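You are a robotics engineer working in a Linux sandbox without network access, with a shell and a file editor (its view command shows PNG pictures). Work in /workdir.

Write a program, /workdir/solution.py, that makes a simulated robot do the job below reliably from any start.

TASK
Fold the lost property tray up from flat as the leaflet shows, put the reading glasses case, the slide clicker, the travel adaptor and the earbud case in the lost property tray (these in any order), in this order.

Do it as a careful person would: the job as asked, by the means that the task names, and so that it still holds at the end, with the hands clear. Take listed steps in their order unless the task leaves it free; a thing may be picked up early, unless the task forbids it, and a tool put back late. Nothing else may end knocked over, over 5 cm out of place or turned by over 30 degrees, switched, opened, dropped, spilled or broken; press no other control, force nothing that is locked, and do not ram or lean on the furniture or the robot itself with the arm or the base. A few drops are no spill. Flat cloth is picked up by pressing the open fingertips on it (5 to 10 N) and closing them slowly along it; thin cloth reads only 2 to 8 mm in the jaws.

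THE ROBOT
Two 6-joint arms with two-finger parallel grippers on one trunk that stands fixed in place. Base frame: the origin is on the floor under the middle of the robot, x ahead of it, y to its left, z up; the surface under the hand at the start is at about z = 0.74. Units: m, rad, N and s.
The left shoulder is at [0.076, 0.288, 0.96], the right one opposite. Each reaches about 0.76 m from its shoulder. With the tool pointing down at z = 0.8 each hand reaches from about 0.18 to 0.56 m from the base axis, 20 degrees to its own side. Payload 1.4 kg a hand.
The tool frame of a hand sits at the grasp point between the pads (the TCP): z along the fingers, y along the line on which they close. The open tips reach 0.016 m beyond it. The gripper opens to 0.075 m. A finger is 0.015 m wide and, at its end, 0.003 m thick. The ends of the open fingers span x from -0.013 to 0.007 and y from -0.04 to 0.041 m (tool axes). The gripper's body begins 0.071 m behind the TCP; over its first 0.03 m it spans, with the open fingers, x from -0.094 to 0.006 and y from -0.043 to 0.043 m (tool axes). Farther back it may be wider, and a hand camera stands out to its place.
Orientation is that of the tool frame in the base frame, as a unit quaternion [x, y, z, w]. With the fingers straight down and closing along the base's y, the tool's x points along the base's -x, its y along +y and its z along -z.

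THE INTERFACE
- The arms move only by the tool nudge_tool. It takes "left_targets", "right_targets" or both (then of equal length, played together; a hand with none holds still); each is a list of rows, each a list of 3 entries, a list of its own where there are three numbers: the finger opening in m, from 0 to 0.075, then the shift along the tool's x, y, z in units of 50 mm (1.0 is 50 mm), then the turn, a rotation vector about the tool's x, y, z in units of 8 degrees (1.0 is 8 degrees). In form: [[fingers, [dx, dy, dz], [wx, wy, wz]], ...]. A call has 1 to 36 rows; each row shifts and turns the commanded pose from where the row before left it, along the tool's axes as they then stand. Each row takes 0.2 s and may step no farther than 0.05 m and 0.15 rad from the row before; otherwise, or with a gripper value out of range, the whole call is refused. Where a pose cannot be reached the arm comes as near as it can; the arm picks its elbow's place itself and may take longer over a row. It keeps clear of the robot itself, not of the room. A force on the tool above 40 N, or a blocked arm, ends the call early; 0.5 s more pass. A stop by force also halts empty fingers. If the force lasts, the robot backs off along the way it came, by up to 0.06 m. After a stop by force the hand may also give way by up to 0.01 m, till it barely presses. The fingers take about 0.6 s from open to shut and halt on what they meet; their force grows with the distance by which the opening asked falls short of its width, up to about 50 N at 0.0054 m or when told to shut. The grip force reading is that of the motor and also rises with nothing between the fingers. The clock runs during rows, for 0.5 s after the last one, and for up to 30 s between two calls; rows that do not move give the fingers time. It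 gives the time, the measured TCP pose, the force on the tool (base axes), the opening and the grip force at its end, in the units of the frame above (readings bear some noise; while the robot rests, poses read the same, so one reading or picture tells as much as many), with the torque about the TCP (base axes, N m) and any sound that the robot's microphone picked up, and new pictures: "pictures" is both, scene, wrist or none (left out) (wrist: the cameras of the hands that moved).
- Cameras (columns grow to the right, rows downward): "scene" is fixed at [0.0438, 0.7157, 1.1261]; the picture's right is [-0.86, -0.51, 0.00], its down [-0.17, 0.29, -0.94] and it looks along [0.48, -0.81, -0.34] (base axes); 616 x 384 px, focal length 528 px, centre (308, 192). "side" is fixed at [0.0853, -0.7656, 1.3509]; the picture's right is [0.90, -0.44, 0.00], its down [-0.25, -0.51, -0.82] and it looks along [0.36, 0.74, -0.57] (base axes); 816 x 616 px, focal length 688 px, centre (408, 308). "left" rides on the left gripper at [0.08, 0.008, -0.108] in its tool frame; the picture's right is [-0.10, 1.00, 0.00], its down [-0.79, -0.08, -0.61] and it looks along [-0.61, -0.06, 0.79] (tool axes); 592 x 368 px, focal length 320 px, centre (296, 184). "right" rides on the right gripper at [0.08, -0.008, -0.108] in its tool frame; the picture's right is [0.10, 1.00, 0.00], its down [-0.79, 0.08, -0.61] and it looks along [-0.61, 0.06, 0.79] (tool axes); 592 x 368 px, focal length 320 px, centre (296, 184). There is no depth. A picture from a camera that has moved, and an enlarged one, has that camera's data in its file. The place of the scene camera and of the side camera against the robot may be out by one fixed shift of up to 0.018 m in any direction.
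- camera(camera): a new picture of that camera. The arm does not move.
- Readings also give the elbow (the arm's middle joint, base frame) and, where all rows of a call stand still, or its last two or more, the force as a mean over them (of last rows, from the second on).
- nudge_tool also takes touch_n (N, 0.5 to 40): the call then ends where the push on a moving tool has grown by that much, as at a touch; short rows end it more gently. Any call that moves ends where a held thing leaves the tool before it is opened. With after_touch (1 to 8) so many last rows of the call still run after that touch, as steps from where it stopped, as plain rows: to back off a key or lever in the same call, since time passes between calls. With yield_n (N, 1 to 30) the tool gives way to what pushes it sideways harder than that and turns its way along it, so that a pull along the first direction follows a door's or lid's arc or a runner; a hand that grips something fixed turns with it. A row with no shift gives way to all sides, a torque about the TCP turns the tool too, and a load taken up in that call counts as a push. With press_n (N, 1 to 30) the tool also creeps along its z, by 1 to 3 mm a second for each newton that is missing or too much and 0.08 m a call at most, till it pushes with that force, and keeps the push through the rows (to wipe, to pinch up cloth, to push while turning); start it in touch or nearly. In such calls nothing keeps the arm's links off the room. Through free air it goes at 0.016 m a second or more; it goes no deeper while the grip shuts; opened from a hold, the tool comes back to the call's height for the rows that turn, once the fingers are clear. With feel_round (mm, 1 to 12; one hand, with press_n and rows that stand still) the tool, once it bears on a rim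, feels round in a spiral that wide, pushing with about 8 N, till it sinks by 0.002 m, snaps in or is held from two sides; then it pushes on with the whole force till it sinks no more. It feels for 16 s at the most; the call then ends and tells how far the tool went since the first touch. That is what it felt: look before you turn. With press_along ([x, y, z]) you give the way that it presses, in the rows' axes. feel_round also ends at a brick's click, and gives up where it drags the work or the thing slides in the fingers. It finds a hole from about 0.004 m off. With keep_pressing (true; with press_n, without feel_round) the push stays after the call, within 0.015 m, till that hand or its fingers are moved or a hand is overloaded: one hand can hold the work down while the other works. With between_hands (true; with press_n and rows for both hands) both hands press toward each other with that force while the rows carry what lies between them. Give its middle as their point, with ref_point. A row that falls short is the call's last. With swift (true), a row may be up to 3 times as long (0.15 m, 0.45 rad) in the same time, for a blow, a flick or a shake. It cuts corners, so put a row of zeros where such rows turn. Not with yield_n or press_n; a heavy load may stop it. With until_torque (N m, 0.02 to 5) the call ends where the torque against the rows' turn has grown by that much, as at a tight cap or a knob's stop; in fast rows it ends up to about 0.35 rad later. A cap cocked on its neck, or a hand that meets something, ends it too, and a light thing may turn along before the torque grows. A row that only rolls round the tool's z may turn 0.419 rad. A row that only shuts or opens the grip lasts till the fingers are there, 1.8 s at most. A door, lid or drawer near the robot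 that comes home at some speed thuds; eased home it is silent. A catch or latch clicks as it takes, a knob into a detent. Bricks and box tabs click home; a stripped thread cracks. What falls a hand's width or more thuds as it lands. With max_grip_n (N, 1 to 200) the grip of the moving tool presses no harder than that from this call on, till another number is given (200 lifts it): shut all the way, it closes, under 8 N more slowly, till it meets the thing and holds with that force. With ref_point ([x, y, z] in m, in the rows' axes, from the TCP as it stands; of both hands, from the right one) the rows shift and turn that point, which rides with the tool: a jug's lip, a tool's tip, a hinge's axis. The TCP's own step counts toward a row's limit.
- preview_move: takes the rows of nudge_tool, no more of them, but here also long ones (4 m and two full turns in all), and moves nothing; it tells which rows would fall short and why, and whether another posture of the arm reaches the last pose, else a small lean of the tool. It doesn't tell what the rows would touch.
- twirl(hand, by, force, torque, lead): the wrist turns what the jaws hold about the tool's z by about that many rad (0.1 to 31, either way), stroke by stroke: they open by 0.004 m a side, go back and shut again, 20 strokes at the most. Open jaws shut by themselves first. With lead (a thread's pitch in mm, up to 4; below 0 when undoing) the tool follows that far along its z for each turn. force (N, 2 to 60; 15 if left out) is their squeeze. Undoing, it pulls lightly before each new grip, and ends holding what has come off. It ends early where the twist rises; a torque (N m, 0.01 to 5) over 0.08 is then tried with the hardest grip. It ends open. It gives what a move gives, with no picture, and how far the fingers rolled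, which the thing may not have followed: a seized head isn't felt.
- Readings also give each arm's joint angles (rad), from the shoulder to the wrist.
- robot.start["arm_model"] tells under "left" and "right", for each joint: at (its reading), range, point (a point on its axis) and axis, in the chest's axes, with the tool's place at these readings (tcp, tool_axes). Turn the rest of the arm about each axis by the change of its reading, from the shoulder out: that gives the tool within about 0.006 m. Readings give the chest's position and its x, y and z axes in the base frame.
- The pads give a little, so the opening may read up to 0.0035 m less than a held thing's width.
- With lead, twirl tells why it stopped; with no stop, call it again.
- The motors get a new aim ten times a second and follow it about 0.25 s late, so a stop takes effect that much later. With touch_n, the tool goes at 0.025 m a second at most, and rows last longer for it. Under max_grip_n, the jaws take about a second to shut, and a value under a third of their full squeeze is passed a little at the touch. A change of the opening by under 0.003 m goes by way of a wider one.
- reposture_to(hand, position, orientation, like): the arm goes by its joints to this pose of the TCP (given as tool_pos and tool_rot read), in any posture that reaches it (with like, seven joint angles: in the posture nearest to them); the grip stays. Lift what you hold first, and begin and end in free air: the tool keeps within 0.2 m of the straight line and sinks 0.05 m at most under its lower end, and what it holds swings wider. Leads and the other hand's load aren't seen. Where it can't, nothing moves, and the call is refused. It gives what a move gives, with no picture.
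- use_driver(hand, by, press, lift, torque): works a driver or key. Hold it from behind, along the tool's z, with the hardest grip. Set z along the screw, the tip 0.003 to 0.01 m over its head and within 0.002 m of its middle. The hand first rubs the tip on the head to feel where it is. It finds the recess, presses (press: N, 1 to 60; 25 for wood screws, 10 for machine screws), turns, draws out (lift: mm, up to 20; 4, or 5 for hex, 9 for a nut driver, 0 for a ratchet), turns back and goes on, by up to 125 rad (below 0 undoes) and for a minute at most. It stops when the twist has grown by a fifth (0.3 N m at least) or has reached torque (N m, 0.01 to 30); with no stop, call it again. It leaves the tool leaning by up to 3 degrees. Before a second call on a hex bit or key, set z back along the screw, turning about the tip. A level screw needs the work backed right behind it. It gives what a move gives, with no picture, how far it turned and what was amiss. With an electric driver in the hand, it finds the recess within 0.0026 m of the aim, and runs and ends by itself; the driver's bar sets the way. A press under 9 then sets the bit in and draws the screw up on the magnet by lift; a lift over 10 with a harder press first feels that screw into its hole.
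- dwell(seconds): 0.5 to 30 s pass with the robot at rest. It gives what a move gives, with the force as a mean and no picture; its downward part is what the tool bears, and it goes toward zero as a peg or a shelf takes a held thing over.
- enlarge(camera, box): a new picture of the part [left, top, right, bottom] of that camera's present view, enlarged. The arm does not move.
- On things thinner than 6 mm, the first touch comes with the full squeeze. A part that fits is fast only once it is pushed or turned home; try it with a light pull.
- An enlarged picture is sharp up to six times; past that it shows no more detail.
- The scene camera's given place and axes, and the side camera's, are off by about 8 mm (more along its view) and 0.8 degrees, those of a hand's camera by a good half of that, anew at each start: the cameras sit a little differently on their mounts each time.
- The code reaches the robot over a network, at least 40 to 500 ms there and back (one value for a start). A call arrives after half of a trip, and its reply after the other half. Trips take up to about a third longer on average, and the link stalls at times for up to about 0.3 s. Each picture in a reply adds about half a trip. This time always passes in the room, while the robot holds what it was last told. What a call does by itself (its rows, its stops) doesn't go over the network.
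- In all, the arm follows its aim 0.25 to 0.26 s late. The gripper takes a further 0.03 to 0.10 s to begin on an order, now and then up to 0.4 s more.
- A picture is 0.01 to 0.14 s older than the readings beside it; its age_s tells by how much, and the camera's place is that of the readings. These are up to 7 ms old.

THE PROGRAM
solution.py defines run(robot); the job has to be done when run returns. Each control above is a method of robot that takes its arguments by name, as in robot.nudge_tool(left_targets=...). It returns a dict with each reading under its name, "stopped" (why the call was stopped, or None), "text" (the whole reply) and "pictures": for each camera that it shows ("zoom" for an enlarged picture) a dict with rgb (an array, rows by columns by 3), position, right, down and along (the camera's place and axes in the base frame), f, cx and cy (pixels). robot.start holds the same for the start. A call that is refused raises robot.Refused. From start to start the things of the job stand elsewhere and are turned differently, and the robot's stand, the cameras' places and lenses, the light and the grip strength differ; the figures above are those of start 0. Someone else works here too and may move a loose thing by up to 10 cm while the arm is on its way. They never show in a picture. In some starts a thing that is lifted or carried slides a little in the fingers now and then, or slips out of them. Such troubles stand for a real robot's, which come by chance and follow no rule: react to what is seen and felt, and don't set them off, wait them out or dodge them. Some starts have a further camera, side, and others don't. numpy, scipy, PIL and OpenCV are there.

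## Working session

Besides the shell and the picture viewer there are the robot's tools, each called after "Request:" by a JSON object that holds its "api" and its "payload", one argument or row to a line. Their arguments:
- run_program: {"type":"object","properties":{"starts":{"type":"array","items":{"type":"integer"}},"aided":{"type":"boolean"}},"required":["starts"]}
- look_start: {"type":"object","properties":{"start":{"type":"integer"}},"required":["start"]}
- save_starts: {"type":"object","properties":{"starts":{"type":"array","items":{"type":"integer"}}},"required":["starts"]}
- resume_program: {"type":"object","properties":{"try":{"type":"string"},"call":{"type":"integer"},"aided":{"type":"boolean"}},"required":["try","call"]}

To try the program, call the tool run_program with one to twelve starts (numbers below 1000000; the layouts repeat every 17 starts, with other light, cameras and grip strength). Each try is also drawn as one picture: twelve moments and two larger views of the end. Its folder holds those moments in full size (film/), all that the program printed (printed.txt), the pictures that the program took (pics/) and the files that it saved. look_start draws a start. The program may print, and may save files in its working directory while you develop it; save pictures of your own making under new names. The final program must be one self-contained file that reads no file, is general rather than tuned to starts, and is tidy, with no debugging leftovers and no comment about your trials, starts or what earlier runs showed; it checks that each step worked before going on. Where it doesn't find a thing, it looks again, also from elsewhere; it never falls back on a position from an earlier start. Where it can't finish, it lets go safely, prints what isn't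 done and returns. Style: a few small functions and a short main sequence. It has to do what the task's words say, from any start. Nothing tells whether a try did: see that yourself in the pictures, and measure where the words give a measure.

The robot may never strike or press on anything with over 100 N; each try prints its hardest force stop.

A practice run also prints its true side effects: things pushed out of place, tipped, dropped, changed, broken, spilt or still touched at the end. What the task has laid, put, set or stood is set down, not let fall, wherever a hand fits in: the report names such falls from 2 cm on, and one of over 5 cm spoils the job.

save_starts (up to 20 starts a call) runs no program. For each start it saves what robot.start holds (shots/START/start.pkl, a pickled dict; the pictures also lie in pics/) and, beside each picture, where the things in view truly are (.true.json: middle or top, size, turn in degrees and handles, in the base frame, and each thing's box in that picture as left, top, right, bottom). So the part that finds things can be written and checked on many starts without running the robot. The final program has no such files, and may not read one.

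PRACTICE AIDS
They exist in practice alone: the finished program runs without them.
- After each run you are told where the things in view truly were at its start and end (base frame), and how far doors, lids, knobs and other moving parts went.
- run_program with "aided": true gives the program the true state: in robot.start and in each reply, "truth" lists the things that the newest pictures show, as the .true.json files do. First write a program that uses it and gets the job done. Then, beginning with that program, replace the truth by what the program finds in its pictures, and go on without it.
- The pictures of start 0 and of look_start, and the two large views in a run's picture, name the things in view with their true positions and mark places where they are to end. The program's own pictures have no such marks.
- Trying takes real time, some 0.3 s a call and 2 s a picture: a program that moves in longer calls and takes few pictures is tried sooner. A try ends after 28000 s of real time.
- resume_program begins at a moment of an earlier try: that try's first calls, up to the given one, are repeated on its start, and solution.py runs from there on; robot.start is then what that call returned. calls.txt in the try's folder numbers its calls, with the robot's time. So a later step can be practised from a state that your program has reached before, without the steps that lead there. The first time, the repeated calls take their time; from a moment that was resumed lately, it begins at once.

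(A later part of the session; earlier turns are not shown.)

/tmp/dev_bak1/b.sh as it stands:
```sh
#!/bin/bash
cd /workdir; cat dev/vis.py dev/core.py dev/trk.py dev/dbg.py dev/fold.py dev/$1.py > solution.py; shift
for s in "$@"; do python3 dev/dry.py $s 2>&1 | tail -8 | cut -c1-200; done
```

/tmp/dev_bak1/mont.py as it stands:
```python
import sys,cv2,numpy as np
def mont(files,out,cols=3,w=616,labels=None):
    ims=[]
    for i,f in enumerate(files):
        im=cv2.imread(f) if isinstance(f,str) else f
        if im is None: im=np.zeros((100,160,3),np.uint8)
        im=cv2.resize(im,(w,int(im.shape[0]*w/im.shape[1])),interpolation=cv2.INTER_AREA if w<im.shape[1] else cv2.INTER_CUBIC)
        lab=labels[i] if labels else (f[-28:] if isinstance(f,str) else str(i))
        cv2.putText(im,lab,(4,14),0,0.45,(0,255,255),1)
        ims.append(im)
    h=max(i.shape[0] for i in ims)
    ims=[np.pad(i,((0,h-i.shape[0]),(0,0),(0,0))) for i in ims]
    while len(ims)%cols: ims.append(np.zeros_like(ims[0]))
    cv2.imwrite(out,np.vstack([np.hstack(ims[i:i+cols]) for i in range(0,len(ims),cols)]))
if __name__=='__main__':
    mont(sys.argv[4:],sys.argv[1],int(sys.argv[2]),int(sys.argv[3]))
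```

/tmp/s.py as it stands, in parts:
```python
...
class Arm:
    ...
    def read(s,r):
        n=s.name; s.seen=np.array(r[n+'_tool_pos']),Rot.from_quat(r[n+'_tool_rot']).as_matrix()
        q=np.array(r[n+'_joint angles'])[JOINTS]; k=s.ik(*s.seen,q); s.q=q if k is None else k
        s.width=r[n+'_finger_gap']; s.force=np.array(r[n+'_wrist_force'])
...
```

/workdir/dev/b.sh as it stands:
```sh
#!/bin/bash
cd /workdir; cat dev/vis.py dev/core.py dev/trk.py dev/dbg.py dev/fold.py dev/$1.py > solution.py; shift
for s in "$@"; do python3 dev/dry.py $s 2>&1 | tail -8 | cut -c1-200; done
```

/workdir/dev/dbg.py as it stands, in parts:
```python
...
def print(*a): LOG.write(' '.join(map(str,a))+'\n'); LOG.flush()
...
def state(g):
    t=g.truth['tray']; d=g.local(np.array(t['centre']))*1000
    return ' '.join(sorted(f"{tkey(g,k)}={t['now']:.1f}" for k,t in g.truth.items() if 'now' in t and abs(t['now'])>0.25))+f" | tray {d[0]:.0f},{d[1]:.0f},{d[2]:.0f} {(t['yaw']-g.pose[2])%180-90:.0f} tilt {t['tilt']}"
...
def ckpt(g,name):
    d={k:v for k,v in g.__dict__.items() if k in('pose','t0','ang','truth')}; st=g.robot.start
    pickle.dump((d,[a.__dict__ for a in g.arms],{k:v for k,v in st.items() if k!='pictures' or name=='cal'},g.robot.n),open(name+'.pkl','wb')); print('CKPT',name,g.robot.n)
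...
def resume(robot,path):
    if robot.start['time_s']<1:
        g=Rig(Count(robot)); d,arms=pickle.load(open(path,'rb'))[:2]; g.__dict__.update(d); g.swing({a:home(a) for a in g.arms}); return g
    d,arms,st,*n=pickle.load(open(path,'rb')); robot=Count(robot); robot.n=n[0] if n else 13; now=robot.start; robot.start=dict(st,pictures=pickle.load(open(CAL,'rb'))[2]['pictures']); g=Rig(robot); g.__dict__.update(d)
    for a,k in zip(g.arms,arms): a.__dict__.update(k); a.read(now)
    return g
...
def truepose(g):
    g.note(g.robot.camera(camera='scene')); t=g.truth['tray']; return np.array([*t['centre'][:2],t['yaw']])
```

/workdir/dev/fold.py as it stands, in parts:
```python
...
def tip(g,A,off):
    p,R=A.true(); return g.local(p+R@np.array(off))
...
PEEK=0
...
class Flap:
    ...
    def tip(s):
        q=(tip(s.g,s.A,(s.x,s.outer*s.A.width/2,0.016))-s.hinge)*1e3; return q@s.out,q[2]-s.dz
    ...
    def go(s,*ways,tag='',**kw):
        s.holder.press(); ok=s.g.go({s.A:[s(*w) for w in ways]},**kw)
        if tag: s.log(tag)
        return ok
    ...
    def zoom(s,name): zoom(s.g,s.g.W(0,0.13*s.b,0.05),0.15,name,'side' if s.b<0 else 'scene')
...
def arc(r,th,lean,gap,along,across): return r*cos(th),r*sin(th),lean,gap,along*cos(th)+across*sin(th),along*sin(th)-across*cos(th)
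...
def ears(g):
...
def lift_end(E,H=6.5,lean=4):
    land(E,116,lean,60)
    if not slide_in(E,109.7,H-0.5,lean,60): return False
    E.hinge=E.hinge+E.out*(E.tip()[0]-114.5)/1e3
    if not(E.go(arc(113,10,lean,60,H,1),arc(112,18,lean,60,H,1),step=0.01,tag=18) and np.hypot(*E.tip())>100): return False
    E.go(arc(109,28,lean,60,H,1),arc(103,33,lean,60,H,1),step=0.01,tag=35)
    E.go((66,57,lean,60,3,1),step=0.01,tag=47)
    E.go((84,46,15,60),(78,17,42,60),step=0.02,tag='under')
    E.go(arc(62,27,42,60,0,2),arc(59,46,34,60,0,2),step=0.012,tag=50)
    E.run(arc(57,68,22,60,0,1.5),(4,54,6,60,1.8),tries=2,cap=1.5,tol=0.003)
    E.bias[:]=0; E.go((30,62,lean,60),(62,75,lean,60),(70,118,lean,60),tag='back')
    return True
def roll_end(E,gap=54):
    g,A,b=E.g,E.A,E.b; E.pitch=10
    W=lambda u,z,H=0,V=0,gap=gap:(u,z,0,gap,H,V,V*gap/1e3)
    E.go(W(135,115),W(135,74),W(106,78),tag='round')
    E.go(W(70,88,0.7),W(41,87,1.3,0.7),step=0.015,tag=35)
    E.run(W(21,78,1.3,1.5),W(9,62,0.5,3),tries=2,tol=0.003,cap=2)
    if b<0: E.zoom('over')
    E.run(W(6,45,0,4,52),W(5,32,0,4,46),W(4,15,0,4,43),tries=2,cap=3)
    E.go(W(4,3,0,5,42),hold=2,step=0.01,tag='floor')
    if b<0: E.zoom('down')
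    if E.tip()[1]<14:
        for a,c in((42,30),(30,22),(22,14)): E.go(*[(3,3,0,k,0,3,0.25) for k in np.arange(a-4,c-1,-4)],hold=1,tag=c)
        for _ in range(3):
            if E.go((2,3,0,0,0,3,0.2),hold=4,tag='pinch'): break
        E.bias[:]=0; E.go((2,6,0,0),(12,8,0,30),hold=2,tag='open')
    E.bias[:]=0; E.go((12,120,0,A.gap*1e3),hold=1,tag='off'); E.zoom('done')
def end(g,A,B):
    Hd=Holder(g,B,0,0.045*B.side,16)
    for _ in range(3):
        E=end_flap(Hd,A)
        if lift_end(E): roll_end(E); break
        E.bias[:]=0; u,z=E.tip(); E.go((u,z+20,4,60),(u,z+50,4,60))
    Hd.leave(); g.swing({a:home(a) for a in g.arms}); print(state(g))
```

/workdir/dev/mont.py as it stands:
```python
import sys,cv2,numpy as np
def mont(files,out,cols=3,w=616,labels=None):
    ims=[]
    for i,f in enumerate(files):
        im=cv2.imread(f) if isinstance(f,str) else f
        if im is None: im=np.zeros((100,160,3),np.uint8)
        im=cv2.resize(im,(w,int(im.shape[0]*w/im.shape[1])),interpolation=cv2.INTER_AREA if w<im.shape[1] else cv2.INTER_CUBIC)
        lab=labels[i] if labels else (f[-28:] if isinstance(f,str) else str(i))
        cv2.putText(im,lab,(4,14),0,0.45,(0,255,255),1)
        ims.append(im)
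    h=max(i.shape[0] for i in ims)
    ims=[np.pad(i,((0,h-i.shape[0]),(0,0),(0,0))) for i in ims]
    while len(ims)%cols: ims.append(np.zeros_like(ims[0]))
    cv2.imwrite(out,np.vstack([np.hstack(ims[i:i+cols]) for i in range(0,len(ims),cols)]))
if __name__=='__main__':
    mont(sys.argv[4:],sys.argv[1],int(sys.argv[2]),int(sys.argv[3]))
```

```bash
cd /workdir; cat dev/vis.py dev/trk.py dev/dbg.py dev/e43.py dev/l.sh dev/dry.py; tail -5 runs/089_start11/calls.txt; ls runs/089_start11; grep -n CKPT runs/089_start11/*.txt
```

```text
import numpy as np, cv2
from scipy.spatial.transform import Rotation as Rot
from scipy.ndimage import map_coordinates
def rv(v): return cv2.Rodrigues(np.array(v,float))[0]
def Rz(a): return rv([0,0,np.radians(a)])
TABLE=0.74; HALF=0.0015
def tray_panels():
    """name: (parent, hinge point, hinge axis, outline); flat blank, x across, y along, in m"""
    P={'floor':(None,(0,0),(0,0,1),[(76.5,-123.3),(76.5,123.3),(-76.5,123.3),(-76.5,-123.3)])}
    for a in(1,-1):
        P['wall',a]=('floor',(76.5*a,0),(0,-a,0),[(76.5*a,-120),(129.3*a,-120),(129.3*a,120),(76.5*a,120)])
        P['outer',a]=('floor',(0,123.3*a),(a,0,0),[(77.5,123.3*a),(77.5,176.3*a),(-77.5,176.3*a),(-77.5,123.3*a)])
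        P['top',a]=(('outer',a),(0,176.3*a),(a,0,0),[(73.5,176.3*a),(73.3,183*a),(-73.3,183*a),(-73.5,176.3*a)])
        P['inner',a]=(('top',a),(0,183*a),(a,0,0),[(x,y*a) for x,y in[(73.3,183),(70.2,233),(55,233),(54,236),(28,236),(27,233),(-27,233),(-28,236),(-54,236),(-55,233),(-70.2,233),(-73.3,183)]])
        for b in(1,-1):
            P['ear',a,b]=(('wall',a),(0,119.9*b),(b,0,0),[(x*a,y*b) for x,y in[(79.5,120),(127.5,120),(123.7,167),(111,191.3),(82.8,191.3),(79.5,188)]])
    out={}
    for k,(par,h,ax,poly) in P.items():
        poly=np.array(poly)/1000
        if cv2.contourArea(poly.astype(np.float32),True)<0: poly=poly[::-1]
        out[k]=(par,np.array([h[0]/1000,h[1]/1000,0]),np.array(ax,float),np.c_[poly,np.zeros(len(poly))])
    return out
PANELS=tray_panels(); NAMES=list(PANELS)
def edge_samples(step=0.005):
    S=[]
    for i,k in enumerate(NAMES):
        poly=PANELS[k][3]
        for p,q in zip(poly,np.roll(poly,-1,0)):
            L=np.linalg.norm(q-p); n=int(L/step); t=(q-p)/L
            for s in(np.arange(n)+.5)/max(n,1): S.append([i,*(p+s*(q-p)),*t,t[1],-t[0],0])
    S+=[[0,0.0402*a,0.1165*b,0,1,0,0,0,1,0] for a in(1,-1) for b in(1,-1)]
    S=np.array(S); return S[:,0].astype(int),S[:,1:4],S[:,4:7],S[:,7:10]
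SI,SP,ST,SN=edge_samples()
def frames(pose,ang):
    F={'floor':(Rz(pose[2]),np.array([pose[0],pose[1],TABLE+HALF]))}
    for k in NAMES[1:]:
        par,h,ax,_=PANELS[k]; R,t=F[par]; r=rv(ax*np.radians(ang.get(k,0)))
        F[k]=(R@r,t+R@(h-r@h))
    return np.array([F[k][0] for k in NAMES]),np.array([F[k][1] for k in NAMES])
def cam_of(pic): return np.array(pic['position']),np.array([pic['right'],pic['down'],pic['along']]).T
def proj(pic,cam,P):
    d=(P-cam[0])@cam[1]; z=np.maximum(d[...,2:],0.01)
    return d[...,:2]/z*pic['f']+[pic['cx']-.5,pic['cy']-.5]
def tints(rgb):
    im=cv2.GaussianBlur(rgb.astype(np.float32),(0,0),0.7)+3; L=np.log(im)
    return L[...,0]-L[...,1],L[...,1]-L[...,2],im.max(2)
def card_tint(rgb):
    rg,gb,v=tints(rgb); w=(v>90)&(rg+gb<0.42)&(rg+gb>0.05)
    return np.array([0.16,0.22])+((np.median(rg[w]),np.median(gb[w])) if w.sum()>2000 else (0.05,0.2))
def classify(pic):
    if 'cls' not in pic:
        known=getattr(pic.get('arm'),'tint',None); rg,gb,v=tints(pic['rgb']); t=card_tint(pic['rgb']) if known is None else known
        rg,gb=rg-t[0],gb-t[1]; low=-0.08 if known is None else -0.05
        card=(rg>low)&(rg<0.18)&(rg+gb>-0.18)&(gb>-0.14)&(v>42); back=~card&(rg<low)&(v>62)
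        if known is not None: back=(back|(v<42))&~pic['arm'].blind
        pic['cls']=card,back,np.log(pic['rgb'].astype(np.float32).sum(2)+30),rg
    return pic['cls']
def cover(pic,cam,Rs,ts,first=0):
    H,W=pic['rgb'].shape[:2]; m=np.zeros((H,W),np.uint8)
    for k,R,t in list(zip(NAMES,Rs,ts))[first:]:
        for s in(-HALF,0,HALF):
            cv2.fillPoly(m,[np.clip(proj(pic,cam,(PANELS[k][3]+[0,0,s])@R.T+t)*16,-3e5,3e5).round().astype(np.int32)],1,shift=4)
    return m
def points(Rs,ts,idx,side): return np.einsum('nij,nj->ni',Rs[SI[idx]],SP[idx]+side[:,None]*[0,0,HALF])+ts[SI[idx]]
def match(pic,cam,Rs,ts,reach):
    """silhouette samples of the model and where the picture has them"""
    card,table,lum,_=classify(pic); H,W=card.shape; idx=np.arange(len(SI)); one=np.ones(len(SI))
    a,b=proj(pic,cam,points(Rs,ts,idx,one)),proj(pic,cam,points(Rs,ts,idx,-one))
    P=points(Rs,ts,idx,0*one); m=proj(pic,cam,P)
    t=proj(pic,cam,P+0.002*np.einsum('nij,nj->ni',Rs[SI],ST))-m; o=proj(pic,cam,P+0.002*np.einsum('nij,nj->ni',Rs[SI],SN))-m
    n=np.c_[t[:,1],-t[:,0]]/(np.linalg.norm(t,axis=1)[:,None]+1e-9); n*=np.sign((n*o).sum(1))[:,None]
    side=np.sign(((a-b)*n).sum(1)); uv=np.where(side[:,None]>0,a,b)
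    ok=(uv>2).all(1)&(uv[:,0]<W-3)&(uv[:,1]<H-3)&(((P-cam[0])@cam[1])[:,2]>0.04)
    cov=cover(pic,cam,Rs,ts)
    for d in(2.5,5): ok&=map_coordinates(cov,(uv+d*n).T[::-1],order=0)==0
    idx,uv,n,side=idx[ok],uv[ok],n[ok],side[ok]
    w=max(3,reach//3); s=np.arange(-reach-w-3,reach+w+3); g=(uv[:,None]+s[None,:,None]*n[:,None]).transpose(2,0,1)[::-1]
    C,T=[np.cumsum(map_coordinates(x.astype(np.float32),g,order=0),1) for x in(card,table)]
    j=np.arange(w+3,len(s)-w-3)
    inn=(C[:,j-2]-C[:,j-2-w])/w; out=(T[:,j+w]-T[:,j])/w
    sc=np.minimum(inn,out)+0.2*(inn+out)-0.25*(T[:,j]-T[:,j-2])/2-0.15*np.abs(s[j])/reach
    best=sc.argmax(1); r=np.arange(len(idx)); good=np.minimum(inn,out)[r,best]>0.6
    fine=s[j[best]][:,None]+np.arange(-3,3.6,0.5)
    Lp=map_coordinates(lum,(uv[:,None]+fine[...,None]*n[:,None]).transpose(2,0,1)[::-1],order=1,mode='nearest')
    gr=np.maximum(np.diff(Lp,axis=1)*np.sign(Lp[:,-1:]-Lp[:,:1]+0.1),0)**3+1e-12; d=(gr*(fine[:,1:]-0.25)).sum(1)/gr.sum(1)
    found=[idx[good],side[good],(uv+d[:,None]*n)[good],n[good]]
    return (*map(np.concatenate,zip(found,*slots(pic,cam,Rs,ts,reach))),len(idx))
def slots(pic,cam,Rs,ts,reach):
    """where the picture has the floor's slots"""
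    card,back,_,rg=classify(pic); H,W=card.shape; hidden=cover(pic,cam,Rs,ts,1); r=min(reach+2,20)
    for i in range(len(SI)-4,len(SI)):
        box=lambda x,y:proj(pic,cam,(SP[i]+np.array([(x,y,HALF),(-x,y,HALF),(-x,-y,HALF),(x,-y,HALF)]))@Rs[0].T+ts[0])
        inner,outer=box(0.0157,0.0022),box(0.021,0.0045); lo=np.floor(outer.min(0)).astype(int); hi=np.ceil(outer.max(0)).astype(int)+1; mid=inner.mean(0)
        if (lo<r).any() or (hi>[W-r,H-r]).any() or map_coordinates(hidden,inner.T[::-1],order=0).any(): continue
        masks=[cv2.resize(cv2.fillPoly(np.zeros(4*(hi-lo)[::-1],np.float32),[((q-lo+0.375)*4).round().astype(np.int32)],1),None,fx=0.25,fy=0.25,interpolation=cv2.INTER_AREA) for q in(inner,outer)]
        if masks[0].sum()<20: continue
        ring=masks[1]-masks[0]; part=np.s_[lo[1]-r:hi[1]+r,lo[0]-r:hi[0]+r]
        score=cv2.matchTemplate(np.clip(-rg[part],0,0.16).astype(np.float32),masks[0]/masks[0].sum()-ring/ring.sum(),cv2.TM_CCORR)
        score*=cv2.matchTemplate(card[part].astype(np.float32),ring/ring.sum(),cv2.TM_CCORR)>0.6
        if score.max()<0.04: continue
        w=np.maximum(score-0.85*score.max(),0); at=mid-r+[(w*k).sum()/w.sum() for k in np.indices(w.shape)[::-1]]
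        yield np.full(8,i),np.ones(8),np.tile(at,(8,1)),np.tile(np.eye(2),(4,1))
def fit(pics,model,x0,sigma,reaches=(40,25,12,6,4),mean=None,extra=lambda x:np.zeros(0)):
    """model(x) -> (Rs, ts, cams)"""
    x=np.array(x0,float); mean=x.copy() if mean is None else mean; sigma=np.array(sigma,float)
    for reach in reaches:
        Rs,ts,cams=model(x); M=[match(p,c,Rs,ts,reach) for p,c in zip(pics,cams)]
        def res(x):
            Rs,ts,cams=model(x)
            return np.concatenate([((proj(p,c,points(Rs,ts,m[0],m[1]))-m[2])*m[3]).sum(1) for p,c,m in zip(pics,cams,M)])
        r=res(x); Jm=np.array([(res(x+0.01*sigma*e)-r)/0.01 for e in np.eye(len(x))]).T
        re=extra(x); Je=np.array([(extra(x+0.01*sigma*e)-re)/0.01 for e in np.eye(len(x))]).T
        d=np.zeros(len(x)); k=max(0.8,reach/6)
        for it in range(8):
            e=r+Jm@d; w=1/(1+(e/(k*(3 if it<2 else 1)))**2)/(2*k)**2
            A=Jm.T@(w[:,None]*Jm)+Je.T@Je+np.eye(len(x)); d=-np.linalg.solve(A,Jm.T@(w*r)+Je.T@re+(x-mean)/sigma)
        x=x+d*sigma
    e=res(x); return x,dict(n=len(e),inl=int((np.abs(e)<1.5).sum()),tot=sum(m[4] for m in M),rms=float(np.median(np.abs(e))) if len(e) else 9,sd=np.sqrt(np.diag(np.linalg.inv(A)))*sigma,M=M,A=A)
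def draw(pic,cam,Rs,ts,M=None):
    im=np.clip(pic['rgb'][...,::-1]*1.3,0,255).astype(np.uint8).copy()
    for k,R,t in zip(NAMES,Rs,ts):
        cv2.polylines(im,[np.clip(proj(pic,cam,PANELS[k][3]@R.T+t)*16,-3e5,3e5).round().astype(np.int32)],True,(0,255,0),1,cv2.LINE_AA,shift=4)
    if M is not None:
        for p in M[2]: cv2.circle(im,tuple(p.round().astype(int)),1,(0,0,255),-1)
    return im
def agreement(pics,cams,Rs,ts):
    """card pixels that the model explains, and pixels that speak against it"""
    yes=no=0
    for pic,cam in zip(pics,cams):
        card,table=classify(pic)[:2]; m=cover(pic,cam,Rs,ts); near=cv2.dilate(m,np.ones((31,31),np.uint8))>0; m=m>0
        yes+=(card&m).sum(); no+=(table&m).sum()+(card&near&~m).sum()
    return yes,no
def refit(pics,pose,ang,joints,spread,reaches):
    """fits the tray's pose and its creases to hand pictures; the last picture fixes the frame"""
    loose=[c for c in NAMES[1:] if c not in joints and (ang.get(c,0)>5 or c[0]=='ear' and ang.get(('wall',c[1]),0)>55)]
    free=[*joints,*loose]; n=len(free); k=len(pics); base=[hand_cam(p,p['err']) for p in pics]
    folds=lambda x:{**ang,**dict(zip(free,x[3:]))}
    def model(x):
        cams=[]
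        for ((t,_),(c,C)),e in zip(base,x[3+n:].reshape(k,6)): r=rv(e[3:]); cams.append((t+e[:3]+r@(c-t),r@C))
        return (*frames(x[:3],folds(x)),cams)
    sd=np.r_[.015,.015,4,[spread]*len(joints),[4]*len(loose),[.006,.006,.005,.02,.02,.02]*(k-1),.0003,.0003,.004,.02,.02,.004]
    x,info=fit(pics,model,np.r_[pose,[ang.get(c,0) for c in free],np.zeros(6*k)],sd,reaches)
    Rs,ts,cams=model(x); yes,no=agreement(pics,cams,Rs,ts)
    return no/(yes+1),x[:3],folds(x),info,(Rs,ts,cams),x
def refine(pics,pose,ang,joints=(),guesses=((),),spread=12,reaches=(30,18,9,4)):
    return min((refit(pics,pose,{**ang,**dict(zip(joints,k))},joints,spread,reaches) for k in guesses),key=lambda r:r[0])
import pickle
from PIL import Image
np.set_printoptions(precision=4,suppress=True,linewidth=200)
LOG=open('log.txt','w')
def print(*a): LOG.write(' '.join(map(str,a))+'\n'); LOG.flush()
def tkey(g,k):
    flip=(g.truth['tray']['yaw']-g.pose[2])%360>180; w=k.split()
    a={'back':'N','front':'F'} if not flip else {'back':'F','front':'N'}; b={'right':'L','left':'R'} if not flip else {'right':'R','left':'L'}
    if w[-1]=='ear': return 'e'+a[w[1]]+b[w[0]]
    if len(w)==2: return a[w[0]]
    return {'outer':'o','wall':'t','inner':'i'}[w[1]]+b[w[0]]
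def state(g):
    t=g.truth['tray']; d=g.local(np.array(t['centre']))*1000
    return ' '.join(sorted(f"{tkey(g,k)}={t['now']:.1f}" for k,t in g.truth.items() if 'now' in t and abs(t['now'])>0.25))+f" | tray {d[0]:.0f},{d[1]:.0f},{d[2]:.0f} {(t['yaw']-g.pose[2])%180-90:.0f} tilt {t['tilt']}"
def show(g,a,tag='',off=(0,0,0.016)):
    p,R=a.true(); f=lambda p,R:(g.local(p+R@np.array(off))*1000).round(0).astype(int)
    print(tag,a.name[0],'tip',f(p,R),'aim',f(*a.goal),'gap',round(a.width*1000),'|',state(g))
def zoom(g,P,half,name,cam='scene'):
    c=g.robot.start['pictures'][cam]; H,W=c['rgb'].shape[:2]; u,v=proj(c,cam_of(c),np.array(P)); w=half*c['f']/((P-c['position'])@c['along']); h=w*H/W
    r=g.robot.enlarge(camera=cam,box=[int(max(0,u-w)),int(max(0,v-h)),int(min(W,u+w)),int(min(H,v+h))]); g.note(r)
    Image.fromarray(r['pictures']['zoom']['rgb']).save(f'z{len(ZN):02d}_{name}.png'); ZN.append(1)
def snap(g,a,name):
    pic=g.shot(a); Image.fromarray(pic['rgb']).save(f'z{len(ZN):02d}_{name}.png'); ZN.append(1); return pic
ZN=[]
def keep(pic): return {k:(v.name if k=='arm' else v) for k,v in pic.items() if k!='cls'}
def sh(g,A,t):
    p,R=A.true(); print(t,[(g.local(p+R@[0,k*A.width/2,0.016])*1000).round().astype(int).tolist() for k in(1,-1)],round(A.width*1e3,1),g.r[A.name+'_grip_force'],(Rz(-g.pose[2])@A.force).round().astype(int),state(g))
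def ang(g,key):
    if key not in [tkey(g,k) for k,t in g.truth.items() if "now" in t]: return 0
    return next(t['now'] for k,t in g.truth.items() if 'now' in t and tkey(g,k)==key)
def brief(g,A,key):
    f=Rz(-g.pose[2])@A.force
    return f"{ang(g,key):.0f}°/{A.width*1e3:.0f}mm/{g.r[A.name+'_grip_force']:.0f}N/({f[0]:.0f},{f[1]:.0f},{f[2]:.0f})"
SHOTS=[]
def peek(g,A,tag):
    "aided stand-in for the camera: keeps the picture and the truth"
    return
    k=keep(pic); k.update(tag=tag,err=A.err,pose=g.pose.copy(),ang={tkey(g,n):t['now'] for n,t in g.truth.items() if 'now' in t}); SHOTS.append(k)
    pickle.dump(SHOTS,open('shots.pkl','wb'))
def tipzoom(g,A,name):
    r=g.robot.enlarge(camera=A.name,box=[166,60,426,222]); g.note(r)
    Image.fromarray(r['pictures']['zoom']['rgb']).save(f'z{len(ZN):02d}_{name}.png'); ZN.append(1)
class Count:
    def __init__(s,robot): s.robot=robot; s.n=0; s.start=robot.start; s.Refused=robot.Refused
    def __getattr__(s,k):
        def f(**kw): s.n+=1; return getattr(s.robot,k)(**kw)
        return f
def ckpt(g,name):
    d={k:v for k,v in g.__dict__.items() if k in('pose','t0','ang','truth')}; st=g.robot.start
    pickle.dump((d,[a.__dict__ for a in g.arms],{k:v for k,v in st.items() if k!='pictures' or name=='cal'},g.robot.n),open(name+'.pkl','wb')); print('CKPT',name,g.robot.n)
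CAL='/workdir/runs/041_start4/cal.pkl'
def resume(robot,path):
    if robot.start['time_s']<1:
        g=Rig(Count(robot)); d,arms=pickle.load(open(path,'rb'))[:2]; g.__dict__.update(d); g.swing({a:home(a) for a in g.arms}); return g
    d,arms,st,*n=pickle.load(open(path,'rb')); robot=Count(robot); robot.n=n[0] if n else 13; now=robot.start; robot.start=dict(st,pictures=pickle.load(open(CAL,'rb'))[2]['pictures']); g=Rig(robot); g.__dict__.update(d)
    for a,k in zip(g.arms,arms): a.__dict__.update(k); a.read(now)
    return g
def keepshots(g,pics):
    SHOTS.append(([keep(p) for p in pics],g.pose.copy(),dict(g.ang),{tkey(g,n):t['now'] for n,t in g.truth.items() if 'now' in t})); pickle.dump(SHOTS,open('shots.pkl','wb'))
import inspect
def where(): return '<'.join(f'{f.function}:{f.lineno}' for f in inspect.stack()[2:] if f.function not in('go','swing','play','follow','run','<module>','run_path') and 'solution' in f.filename)[:40]
def truepose(g):
    g.note(g.robot.camera(camera='scene')); t=g.truth['tray']; return np.array([*t['centre'][:2],t['yaw']])
def run(robot):
    g=Rig(Count(robot)); survey(g); L,R=g.arms; ckpt(g,'cal')
    try:
        start_walls(g); ckpt(g,'lever'); A=L if g.pose[1]>0 else R
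        for a in(1,-1): wall(g,A,a)
        g.swing({A:home(A)}); ckpt(g,'walls'); ears(g); print(state(g)); ckpt(g,'ears')
        global PEEK; PEEK=1
        for A,B in((L,R),(R,L)):
            H=Holder(g,B,0,0.045*B.side,16); E=end_flap(H,A)
            for _ in range(3):
                if lift_end(E): roll_end(E); break
                E.bias[:]=0; u,z=E.tip(); E.go((u,z+20,4,60),(u,z+50,4,60))
            H.leave(); g.swing({a:home(a) for a in g.arms}); print(state(g))
    except (Unreachable,Failed) as e: print(e)
#!/bin/bash
cd /workdir; R=$(ls -d runs/* | tail -1); [ -n "$3" ] && R=$(ls -d runs/*_start$3 | tail -1); echo $R; cut -c1-${W:-220} $R/log.txt; tail -5 $R/printed.txt; rm -f dev/m1.png; ls $R/z*.png >/dev/null 2>&1 && python3 dev/mont.py dev/m1.png ${1:-4} ${2:-400} $R/z*.png
"""kinematic dry run of solution.py: python3 dev/dry.py START"""
import sys,json,glob,pickle,os; sys.path.insert(0,'/workdir/dev')
from kin import *
class Fake:
    class Refused(Exception): pass
    def __init__(s,n):
        s.start=pickle.load(open(f'/workdir/shots/{n}/start.pkl','rb')); T={}
        for f in glob.glob(f'/workdir/shots/{n}/pics/*.true.json'):
            for t in json.load(open(f))['things']: T[t['name']]=t
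        s.start['truth']=list(T.values()); s.r=dict(s.start); s.n=0; s.dmin=(9,0)
        s.P={h:(np.array(s.r[h+'_tool_pos']),Rot.from_quat(s.r[h+'_tool_rot']).as_matrix()) for h in('left','right')}
        s.q={h:np.array(s.r[h+'_joint angles'])[J] for h in s.P}
    def nudge_tool(s,**kw):
        s.n+=1; bad=[]; n=max(len(kw.get(h+'_targets',[])) for h in s.P); dmin=9
        for i in range(n):
            for h in s.P:
                if h+'_targets' not in kw: continue
                g,d,w=kw[h+'_targets'][i]; p,R=s.P[h]
                p=p+R@np.array(d)*0.05; R=R@rv(np.array(w)*np.radians(8)); s.P[h]=p,R
                if np.any(d) or np.any(w):
                    s.q[h],e,m=ik(h,p,R,s.q[h])
                    if e>1e-3 or m<0.03: bad.append((h,i,round(e,3),round(m,2),s.q[h].round(2).tolist()))
                s.r[h+'_tool_pos']=list(p); s.r[h+'_tool_rot']=list(Rot.from_matrix(R).as_quat()); s.r[h+'_finger_gap']=max(g,0.002)
                s.r[h+'_joint angles']=list(np.insert(s.q[h],2,0))
            A=[]
            for h in s.P:
                p,R,P,_=fk(h,s.q[h],True)
                loc=np.array([[0,0,0],[-0.02,0,-0.07],[-0.07,0,-0.07],[-0.044,0,-0.11],[-0.044,0,-0.16],[0.08,0,-0.108]])
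                A.append((np.vstack([p+loc@R.T,P[3],P[4]]),np.array([0.01,0.045,0.045,0.035,0.04,0.02,0.05,0.05])))
            D=np.linalg.norm(A[0][0][:,None]-A[1][0][None],axis=2)-A[0][1][:,None]-A[1][1][None]; dmin=min(dmin,D.min())
        if bad: print('call',s.n,'REACH',bad[0],len(bad))
        s.dmin=min(s.dmin,(round(float(dmin),3),s.n))
        s.r['text']=''; s.r['stopped']=None; return dict(s.r,pictures={k:dict(v) for k,v in s.start['pictures'].items()})
    def __getattr__(s,k):
        def f(**kw):
            s.n+=1; r=dict(s.r); r['pictures']=dict(s.start['pictures'],zoom=s.start['pictures']['scene']); r['text']=''; return r
        return f
src=open('/workdir/solution.py').read(); os.makedirs('/tmp/dry',exist_ok=True); os.chdir('/tmp/dry')
G={}; exec(src,G); G['calibrate']=lambda g,p:None; _t=G['Arm'].true; G['Arm'].true=lambda s:s.goal if hasattr(s,'goal') else _t(s); G['keepshots']=lambda *a:0; G['refine']=lambda pics,pose,ang,joints=(),*a,**k:(0.01,pose,{**ang,**{j:ang.get(j,0)+20 for j in joints}}); F=Fake(int(sys.argv[1])); G['run'](F); print('dry done; closest',F.dmin,'calls',F.n,*[l for l in open('log.txt') if 'NEAR' in l or 'reach' in l][:6])
181 379.3 s nudge_tool
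182 380.9 s nudge_tool
183 382.1 s nudge_tool
184 384.3 s nudge_tool
185 387.7 s nudge_tool
calls.txt
film
film.png
log.txt
pics
printed.txt
shots.pkl
solution.py
walls.pkl
runs/089_start11/log.txt:8:CKPT walls 185
```

```bash
cd /workdir; cat runs/089_start11/log.txt; head -3 runs/089_start11/calls.txt; cat > dev/e46.py <<'E'
def run(robot):
    g=resume(robot,'/workdir/runs/089_start11/walls.pkl'); L,R=g.arms
    global PEEK
    try:
        ears(g); print(state(g)); ckpt(g,'ears'); off=g.pose-truepose(g); PEEK=1
        for A,B in((R,L),(L,R)): g.pose=truepose(g)+off; end(g,A,B)
    except (Unreachable,Failed) as e: print(e)
E
dev/b.sh e46
```

```text
F l 18/59/10 18/59/9 34/48/13 48/48/9 63/46/12 79/46/10 81/47/11
F l 58/35/4 78/14/5 99/2/42 114/2/52 127/3/52 140/5/51 142/6/52 142/6/52 81/2/52
F done 82.27990951390052
N l 24/51/9 24/51/9 39/47/8 54/46/10 70/45/10 74/43/10
N l 49/39/4 66/22/6 100/2/23 114/3/23 126/3/52 128/3/51 128/3/51 80/2/52
N done 80.30853078168292
F=80.9 N=78.8 eFL=-7.4 eFR=-7.5 eNL=-1.4 oL=0.9 | tray -4,-8,1 -2 tilt 0
CKPT walls 185
1 2.2 s nudge_tool
2 4.4 s nudge_tool
3 6.7 s nudge_tool
```

Request:
{"api": "resume_program", "payload": {
  "try": "089_start11",
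  "call": 185,
  "aided": true
}}

```text
start 11: the program ran to its end; ended at 678 s after 191 calls; force stops 0; side effects: none; picture: runs/090_start11/film.png
truly, at the start (base frame, m): lost property tray middle [0.368, 0.009, 0.741], turned -74.0 degrees; reading glasses case middle [0.391, 0.394, 0.756], turned -175.0 degrees; lost property tray inside top [0.372, 0.01, 0.743], turned -74.0 degrees; slide clicker middle [0.329, -0.398, 0.75], turned -16.0 degrees; travel adaptor middle [0.238, -0.315, 0.759], turned 21.0 degrees; earbud case middle [0.224, 0.302, 0.752], turned 58.0 degrees; lost property tray right front ear middle [0.314, -0.168, 0.741], turned to 0.0 degrees (shut 90.0, open 0.0); lost property tray front wall middle [0.269, -0.02, 0.741], turned to 0.0 degrees (shut 90.0, open 0.0); lost property tray right outer wall middle [0.411, -0.135, 0.741], turned to 0.0 degrees (shut 90.0, open 0.0); lost property tray left outer wall middle [0.326, 0.153, 0.741], turned to 0.0 degrees (shut 90.0, open 0.0); lost property tray left wall top middle [0.317, 0.182, 0.741], turned to 0.0 degrees (shut 90.0, open 0.0); lost property tray right wall top middle [0.419, -0.163, 0.741], turned to 0.0 degrees (shut 90.0, open 0.0); lost property tray left inner wall middle [0.309, 0.21, 0.741], turned to 0.0 degrees (shut 90.0, open 0.0); lost property tray left front ear middle [0.227, 0.128, 0.741], turned to 0.0 degrees (shut 90.0, open 0.0); lost property tray right inner wall middle [0.427, -0.191, 0.741], turned to 0.0 degrees (shut 90.0, open 0.0); lost property tray left back ear middle [0.422, 0.186, 0.741], turned to 0.0 degrees (shut 90.0, open 0.0)
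truly, at the end (base frame, m): lost property tray middle [0.386, 0.007, 0.741], turned -90.0 degrees; reading glasses case middle [0.391, 0.394, 0.756], turned -175.0 degrees; lost property tray inside top [0.39, 0.007, 0.743], turned -90.0 degrees; slide clicker middle [0.329, -0.398, 0.75], turned -16.0 degrees; travel adaptor middle [0.238, -0.315, 0.759], turned 21.0 degrees; earbud case middle [0.224, 0.302, 0.752], turned 58.0 degrees; lost property tray left wall top middle [0.385, 0.162, 0.787], turned to 53.4 degrees (shut 90.0, open 0.0); lost property tray left inner wall middle [0.385, 0.136, 0.797], turned to 59.4 degrees (shut 90.0, open 0.0); lost property tray left front ear middle [0.338, 0.132, 0.771], turned to 81.3 degrees (shut 90.0, open 0.0); lost property tray left outer wall middle [0.385, 0.147, 0.762], turned to 51.7 degrees (shut 90.0, open 0.0); lost property tray right front ear middle [0.338, -0.127, 0.771], turned to 65.9 degrees (shut 90.0, open 0.0); lost property tray right inner wall middle [0.388, -0.202, 0.742], turned to -0.4 degrees (shut 90.0, open 0.0); lost property tray right wall top middle [0.387, -0.173, 0.742], turned to -0.3 degrees (shut 90.0, open 0.0); lost property tray left back ear middle [0.429, 0.131, 0.77], turned to 84.0 degrees (shut 90.0, open 0.0); lost property tray right outer wall middle [0.387, -0.143, 0.742], turned to 0.7 degrees (shut 90.0, open 0.0); lost property tray right back ear middle [0.435, -0.128, 0.769], turned to 62.6 degrees (shut 90.0, open 0.0)
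truly, parts that move: lost property tray right front ear turns from 90 (shut) to 0 (open) degrees: 0 at the start, -0.1 to 151.2 on the way, 65.9 at the end; lost property tray front wall turns from 90 (shut) to 0 (open) degrees: 0 at the start, 0 to 132.7 on the way, 81.9 at the end; lost property tray right outer wall turns from 90 (shut) to 0 (open) degrees: 0 at the start, 0 to 9.2 on the way, 0.7 at the end; lost property tray left outer wall turns from 90 (shut) to 0 (open) degrees: 0 at the start, 0 to 91.4 on the way, 51.7 at the end; lost property tray left wall top turns from 90 (shut) to 0 (open) degrees: 0 at the start, 0 to 98.1 on the way, 53.4 at the end; lost property tray right wall top turns from 90 (shut) to 0 (open) degrees: 0 at the start, -0.4 to 8.7 on the way, -0.3 at the end; lost property tray left inner wall turns from 90 (shut) to 0 (open) degrees: 0 at the start, 0 to 111.6 on the way, 59.4 at the end; lost property tray left front ear turns from 90 (shut) to 0 (open) degrees: 0 at the start, -1.6 to 151.1 on the way, 81.3 at the end
```

```bash
cd /workdir; W=130 dev/l.sh 3 500
```

```text
runs/090_start11
look 0.028 [0.395 0.016 2.433] [0, -7]  tray -5,-8,1 -
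eNL 12°/2mm/52N/(-0,-1,-0) 151°/2mm/52N/(-4,0,-0) -> 77.7
eFL -1°/2mm/48N/(-1,-0,1) 151°/2mm/47N/(4,-1,-1) -> 77.8
look 0.044 [0.394 0.015 3.282] [26, 18]  tray -6,-7,1 -
eNL 78°/0mm/40N/(-1,1,0) -> 77.7
look 0.027 [0.393 0.015 3.2  ] [74, 72]  tray -5,-7,1 -
look 0.032 [0.391 0.016 2.774] [1, -7]  tray -3,-8,1 -
eNR 12°/2mm/51N/(-2,-0,0) 151°/2mm/52N/(8,4,-1) -> 77.8
eFR 0°/2mm/52N/(2,1,-0) 152°/2mm/52N/(-6,-5,1) -> 78.2
look 0.026 [0.39  0.018 1.837] [73, 73]  tray -3,-11,1 
F=85.7 N=78.3 eFL=77.6 eFR=78.2 eNL=77.6 eNR=77.7 oL=0.5 oR=0.4 | tray -3,-11,1 -1 tilt 0
CKPT ears 249
 in (117,-1,3) g60 b(0,-0) 0 0 0 | 86 78 78 78 y11 -1
 18 (109,31,3) g60 b(0,-0) 9 9 8 | 86 78 78 78 y11 -1
 35 (55,48,10) g60 b(0,-0) 0 0 0 | 86 78 78 78 y11 -1
 47 (46,56,9) g60 b(0,-0) 0 0 0 | 86 78 78 78 y11 -1
 under (77,20,42) g60 b(0,-0) 0 0 0 | 86 78 78 78 y11 -1
 50 (32,48,37) g60 b(0,-0) 0 0 0 | 86 78 78 78 y11 -1
 (21, 52) (19,55,23) g60 b(-1,0) 0 0 0 | 86 78 78 78 y11 -1
 (4, 54) (1,54,7) g60 b(-1,0) 0 0 0 | 86 78 78 78 y11 -1
 back (68,115,4) g60 b(0,-0) 0 0 0 | 86 78 78 78 y11 -1
 round (105,78,0) g54 b(0,-0) 0 0 0 | 86 78 78 78 y11 -1
 35 (33,88,2) g54 b(0,-0) 0 0 0 | 86 78 78 78 y11 -1
 (21, 78) (19,77,1) g54 b(-1,-0) 0 0 0 | 86 78 78 78 y11 -1
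 (9, 62) (11,57,-0) g54 b(0,-2) 0 0 0 | 86 78 78 78 y11 -1
 (6, 45) (9,44,-1) g52 b(0,-2) 0 0 0 | 86 78 78 78 y11 -1
 (5, 32) (7,30,-0) g46 b(0,-2) 0 0 0 | 86 78 78 78 y11 -1
 (4, 15) (4,13,-1) g43 b(0,-2) 0 0 0 | 86 78 76 74 y11 -1
 floor (7,3,-1) g43 b(0,-2) 0 0 0 | 86 78 70 69 y11 -1
 30 (1,2,-0) g30 b(0,-2) 0 0 0 | 86 78 70 69 y11 -1
 22 (1,2,-0) g23 b(0,-2) 0 0 0 | 86 78 70 69 y11 -1
 14 (-1,2,-0) g14 b(0,-2) 0 0 0 | 86 78 70 69 y11 -1
 pinch (-3,2,0) g0 b(0,-2) 0 0 0 | 86 78 70 69 y11 -1
 open (12,6,-0) g30 b(0,-0) 0 0 0 | 86 78 62 66 y11 -1
 off (12,116,-0) g30 b(0,-0) 0 0 0 | 86 78 62 66 y11 -1
F=85.6 N=78.1 eFL=77.5 eFR=62.5 eNL=77.5 eNR=65.9 iR=-0.4 oL=0.5 oR=0.4 tR=-0.4 | tray -3,-12,1 -1 tilt 0
 in (106,-0,4) g60 b(0,-0) 0 0 0 | 86 78 78 78 y-11 -1
 18 (109,30,3) g61 b(0,-0) 7 9 9 | 86 78 78 78 y-11 -1
 35 (86,50,4) g60 b(0,-0) 3 46 15 | 86 78 78 78 y-11 -1
 47 (61,58,5) g60 b(0,-0) 3 68 14 | 86 78 78 78 y-11 -1
 under (78,16,41) g60 b(0,-0) 2 38 4 | 86 78 78 78 y-11 -1
 50 (56,35,31) g60 b(0,-0) 20 62 7 | 86 78 78 78 y-11 -1
 (21, 52) (33,54,19) g60 b(2,2) 44 70 8 | 83 78 80 78 y-11 -1
 (4, 54) (-2,61,7) g60 b(0,2) 76 75 8 | 81 76 87 94 y-11 -1
 back (69,114,4) g60 b(0,-0) 38 40 3 | 81 76 78 78 y-11 -1
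 round (106,77,0) g54 b(0,-0) 39 45 4 | 81 76 78 78 y-11 -1
 35 (38,87,0) g54 b(0,-0) 74 58 6 | 80 75 86 85 y-11 -1
 (21, 78) (19,77,0) g54 b(0,-0) 86 61 8 | 80 76 91 97 y-11 -1
 (9, 62) (9,64,0) g54 b(0,-0) 91 69 14 | 82 81 98 104 y-11 -1
 (6, 45) (7,38,-0) g52 b(-0,-1) 90 89 28 | 85 85 93 93 y-11 -1
 (5, 32) (4,32,-0) g46 b(-0,-1) 88 98 28 | 86 86 90 90 y-11 -1
 (4, 15) (2,17,-0) g43 b(-0,-1) 89 98 41 | 86 86 90 90 y-11 -1
 floor (4,5,-0) g42 b(-0,-1) 88 98 46 | 86 86 90 90 y-11 -1
STOP the held thing left th roll_end:677<end:686 [[0, 0, 5], [-1, 0, 18]] row 4 (left 
 30 (4,4,-1) g34 b(-0,-1) 89 98 59 | 86 86 90 90 y-11 -1
 22 (2,5,-1) g22 b(-0,-1) 89 84 82 | 86 85 90 90 y-11 -1
STOP the held thing left th roll_end:677<end:686 [[1, 0, 3], [0, 1, 20]] row 3 (left 
 14 (4,5,-1) g14 b(-0,-1) 90 70 104 | 86 84 90 90 y-9 -1
 pinch (3,5,-0) g8 b(-0,-1) 90 68 112 | 86 84 90 90 y-9 -1
 open (11,7,0) g30 b(0,-0) 89 70 95 | 86 84 90 89 y-9 -1
 off (12,116,-0) g30 b(0,-0) 52 53 59 | 85 82 84 81 y-10 -1
F=85.3 N=81.9 eFL=84.0 eFR=62.6 eNL=81.3 eNR=65.9 iL=59.4 iR=-0.4 oL=51.7 oR=0.7 tL=53.4 tR=-0.3 | tray -4,-10,1 -2 tilt 0
```

```bash
cd /workdir; python3 - <<'E'
import re
s=open('dev/fold.py').read()
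old=s[s.index("    if not(E.go(arc(113,10"):s.index("    E.go((84,46,15,60)")]
new='''    if not(E.go(arc(113,10,lean,60,H,1),arc(112,18,10,60,H,1),step=0.01,tag=18) and np.hypot(*E.tip())>100): return False
    if not(E.go(arc(109,26,16,60,H,1),arc(103,31,20,60,H,1),step=0.01,tag=35) and np.hypot(*E.tip())>88): return False
    E.go((66,55,20,60,3,1),step=0.01,tag=47)
'''
s=s.replace(old,new).replace("E.go((84,46,15,60)","E.go((84,46,25,60)")
old=s[s.index("    if b<0: E.zoom('down')"):s.index("def end(g,A,B)")]
s=s.replace(old,"    seat(E)\n")
open('dev/fold.py','w').write(s)
E
cat > dev/e47.py <<'E'
def seat(E):
    g,A=E.g,E.A; ckpt(g,'floor'); pickle.dump((E.hinge,E.dz,E.bias,E.holder.load),open('E.pkl','wb'))
    if E.tip()[1]<14:
        for a,c in((42,30),(30,22),(22,14)): E.go(*[(3,3,0,k,0,3,0.25) for k in np.arange(a-4,c-1,-4)],hold=1,tag=c)
        for n in(5,7,10):
            E.go((2,3,0,0,0,3,0.1),hold=8,tag=f'pinch{n}',max_grip_n=n)
        E.zoom('light'); E.go((2,3,0,0,0,3,0.1),hold=15,tag=f'wait')
        E.go((2,3,0,0,0,3,0.1),hold=6,tag='hard',max_grip_n=200)
        E.go((2,3,0,0,0,3,0.1),hold=8,tag='soft',max_grip_n=5)
        E.bias[:]=0; E.go((2,10,0,0),(2,20,0,0),hold=2,tag='up',step=0.005)
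        E.go((2,20,0,0),hold=4,tag='grip',max_grip_n=15)
        E.go((2,10,0,0,0,8),(2,3,0,0,0,14),hold=2,tag='down',step=0.005)
        E.go((2,6,0,0),(12,8,0,30),hold=2,tag='open',max_grip_n=200)
    E.bias[:]=0; E.go((12,120,0,A.gap*1e3),hold=1,tag='off'); E.zoom('done')
def run(robot):
    g=resume(robot,'/workdir/runs/090_start11/ears.pkl'); L,R=g.arms
    global PEEK
    try:
        PEEK=1
        for A,B in((R,L),): end(g,A,B)
    except (Unreachable,Failed) as e: print(e)
E
dev/b.sh e47
```

```text
(no output)
```

Request:
{"api": "resume_program", "payload": {
  "try": "090_start11",
  "call": 249,
  "aided": true
}}

```text
start 11: the program ran to its end; ended at 654 s after 93 calls; force stops 0; side effects: none; picture: runs/091_start11/film.png
truly, at the start (base frame, m): lost property tray middle [0.368, 0.009, 0.741], turned -74.0 degrees; reading glasses case middle [0.391, 0.394, 0.756], turned -175.0 degrees; lost property tray inside top [0.372, 0.01, 0.743], turned -74.0 degrees; slide clicker middle [0.329, -0.398, 0.75], turned -16.0 degrees; travel adaptor middle [0.238, -0.315, 0.759], turned 21.0 degrees; earbud case middle [0.224, 0.302, 0.752], turned 58.0 degrees; lost property tray right front ear middle [0.314, -0.168, 0.741], turned to 0.0 degrees (shut 90.0, open 0.0); lost property tray front wall middle [0.269, -0.02, 0.741], turned to 0.0 degrees (shut 90.0, open 0.0); lost property tray right outer wall middle [0.411, -0.135, 0.741], turned to 0.0 degrees (shut 90.0, open 0.0); lost property tray left outer wall middle [0.326, 0.153, 0.741], turned to 0.0 degrees (shut 90.0, open 0.0); lost property tray left wall top middle [0.317, 0.182, 0.741], turned to 0.0 degrees (shut 90.0, open 0.0); lost property tray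 right wall top middle [0.419, -0.163, 0.741], turned to 0.0 degrees (shut 90.0, open 0.0); lost property tray left inner wall middle [0.309, 0.21, 0.741], turned to 0.0 degrees (shut 90.0, open 0.0); lost property tray left front ear middle [0.227, 0.128, 0.741], turned to 0.0 degrees (shut 90.0, open 0.0); lost property tray right inner wall middle [0.427, -0.191, 0.741], turned to 0.0 degrees (shut 90.0, open 0.0); lost property tray left back ear middle [0.422, 0.186, 0.741], turned to 0.0 degrees (shut 90.0, open 0.0)
truly, at the end (base frame, m): lost property tray middle [0.382, 0.004, 0.741], turned -90.0 degrees; reading glasses case middle [0.391, 0.394, 0.756], turned -175.0 degrees; lost property tray inside top [0.386, 0.004, 0.743], turned -90.0 degrees; slide clicker middle [0.329, -0.398, 0.75], turned -16.0 degrees; travel adaptor middle [0.238, -0.315, 0.759], turned 21.0 degrees; earbud case middle [0.224, 0.302, 0.752], turned 58.0 degrees; lost property tray left front ear middle [0.334, 0.132, 0.773], turned to 77.0 degrees (shut 90.0, open 0.0); lost property tray right wall top middle [0.381, -0.151, 0.787], turned to 33.3 degrees (shut 90.0, open 0.0); lost property tray left inner wall middle [0.383, 0.214, 0.743], turned to -0.0 degrees (shut 90.0, open 0.0); lost property tray right inner wall middle [0.381, -0.127, 0.801], turned to 71.1 degrees (shut 90.0, open 0.0); lost property tray right front ear middle [0.333, -0.121, 0.773], turned to 79.7 degrees (shut 90.0, open 0.0); lost property tray left wall top middle [0.383, 0.184, 0.742], turned to -0.0 degrees (shut 90.0, open 0.0); lost property tray right outer wall middle [0.381, -0.135, 0.763], turned to 53.0 degrees (shut 90.0, open 0.0); lost property tray left outer wall middle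 [0.383, 0.154, 0.742], turned to 0.9 degrees (shut 90.0, open 0.0); lost property tray left back ear middle [0.428, 0.132, 0.77], turned to 77.0 degrees (shut 90.0, open 0.0); lost property tray right back ear middle [0.426, -0.12, 0.77], turned to 83.3 degrees (shut 90.0, open 0.0)
truly, parts that move: lost property tray right front ear turns from 90 (shut) to 0 (open) degrees: 0 at the start, -0.1 to 151.2 on the way, 79.7 at the end; lost property tray front wall turns from 90 (shut) to 0 (open) degrees: 0 at the start, 0 to 90.3 on the way, 79.1 at the end; lost property tray right outer wall turns from 90 (shut) to 0 (open) degrees: 0 at the start, 0 to 93.7 on the way, 53 at the end; lost property tray left outer wall turns from 90 (shut) to 0 (open) degrees: 0 at the start, 0 to 1 on the way, 0.9 at the end; lost property tray left wall top turns from 90 (shut) to 0 (open) degrees: 0 at the start, 0 to 0 on the way, -0 at the end; lost property tray right wall top turns from 90 (shut) to 0 (open) degrees: 0 at the start, -0.2 to 61.1 on the way, 33.3 at the end; lost property tray left inner wall turns from 90 (shut) to 0 (open) degrees: 0 at the start, 0 to 0 on the way, -0 at the end; lost property tray left front ear turns from 90 (shut) to 0 (open) degrees: 0 at the start, -1.4 to 151.1 on the way, 77 at the end
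```

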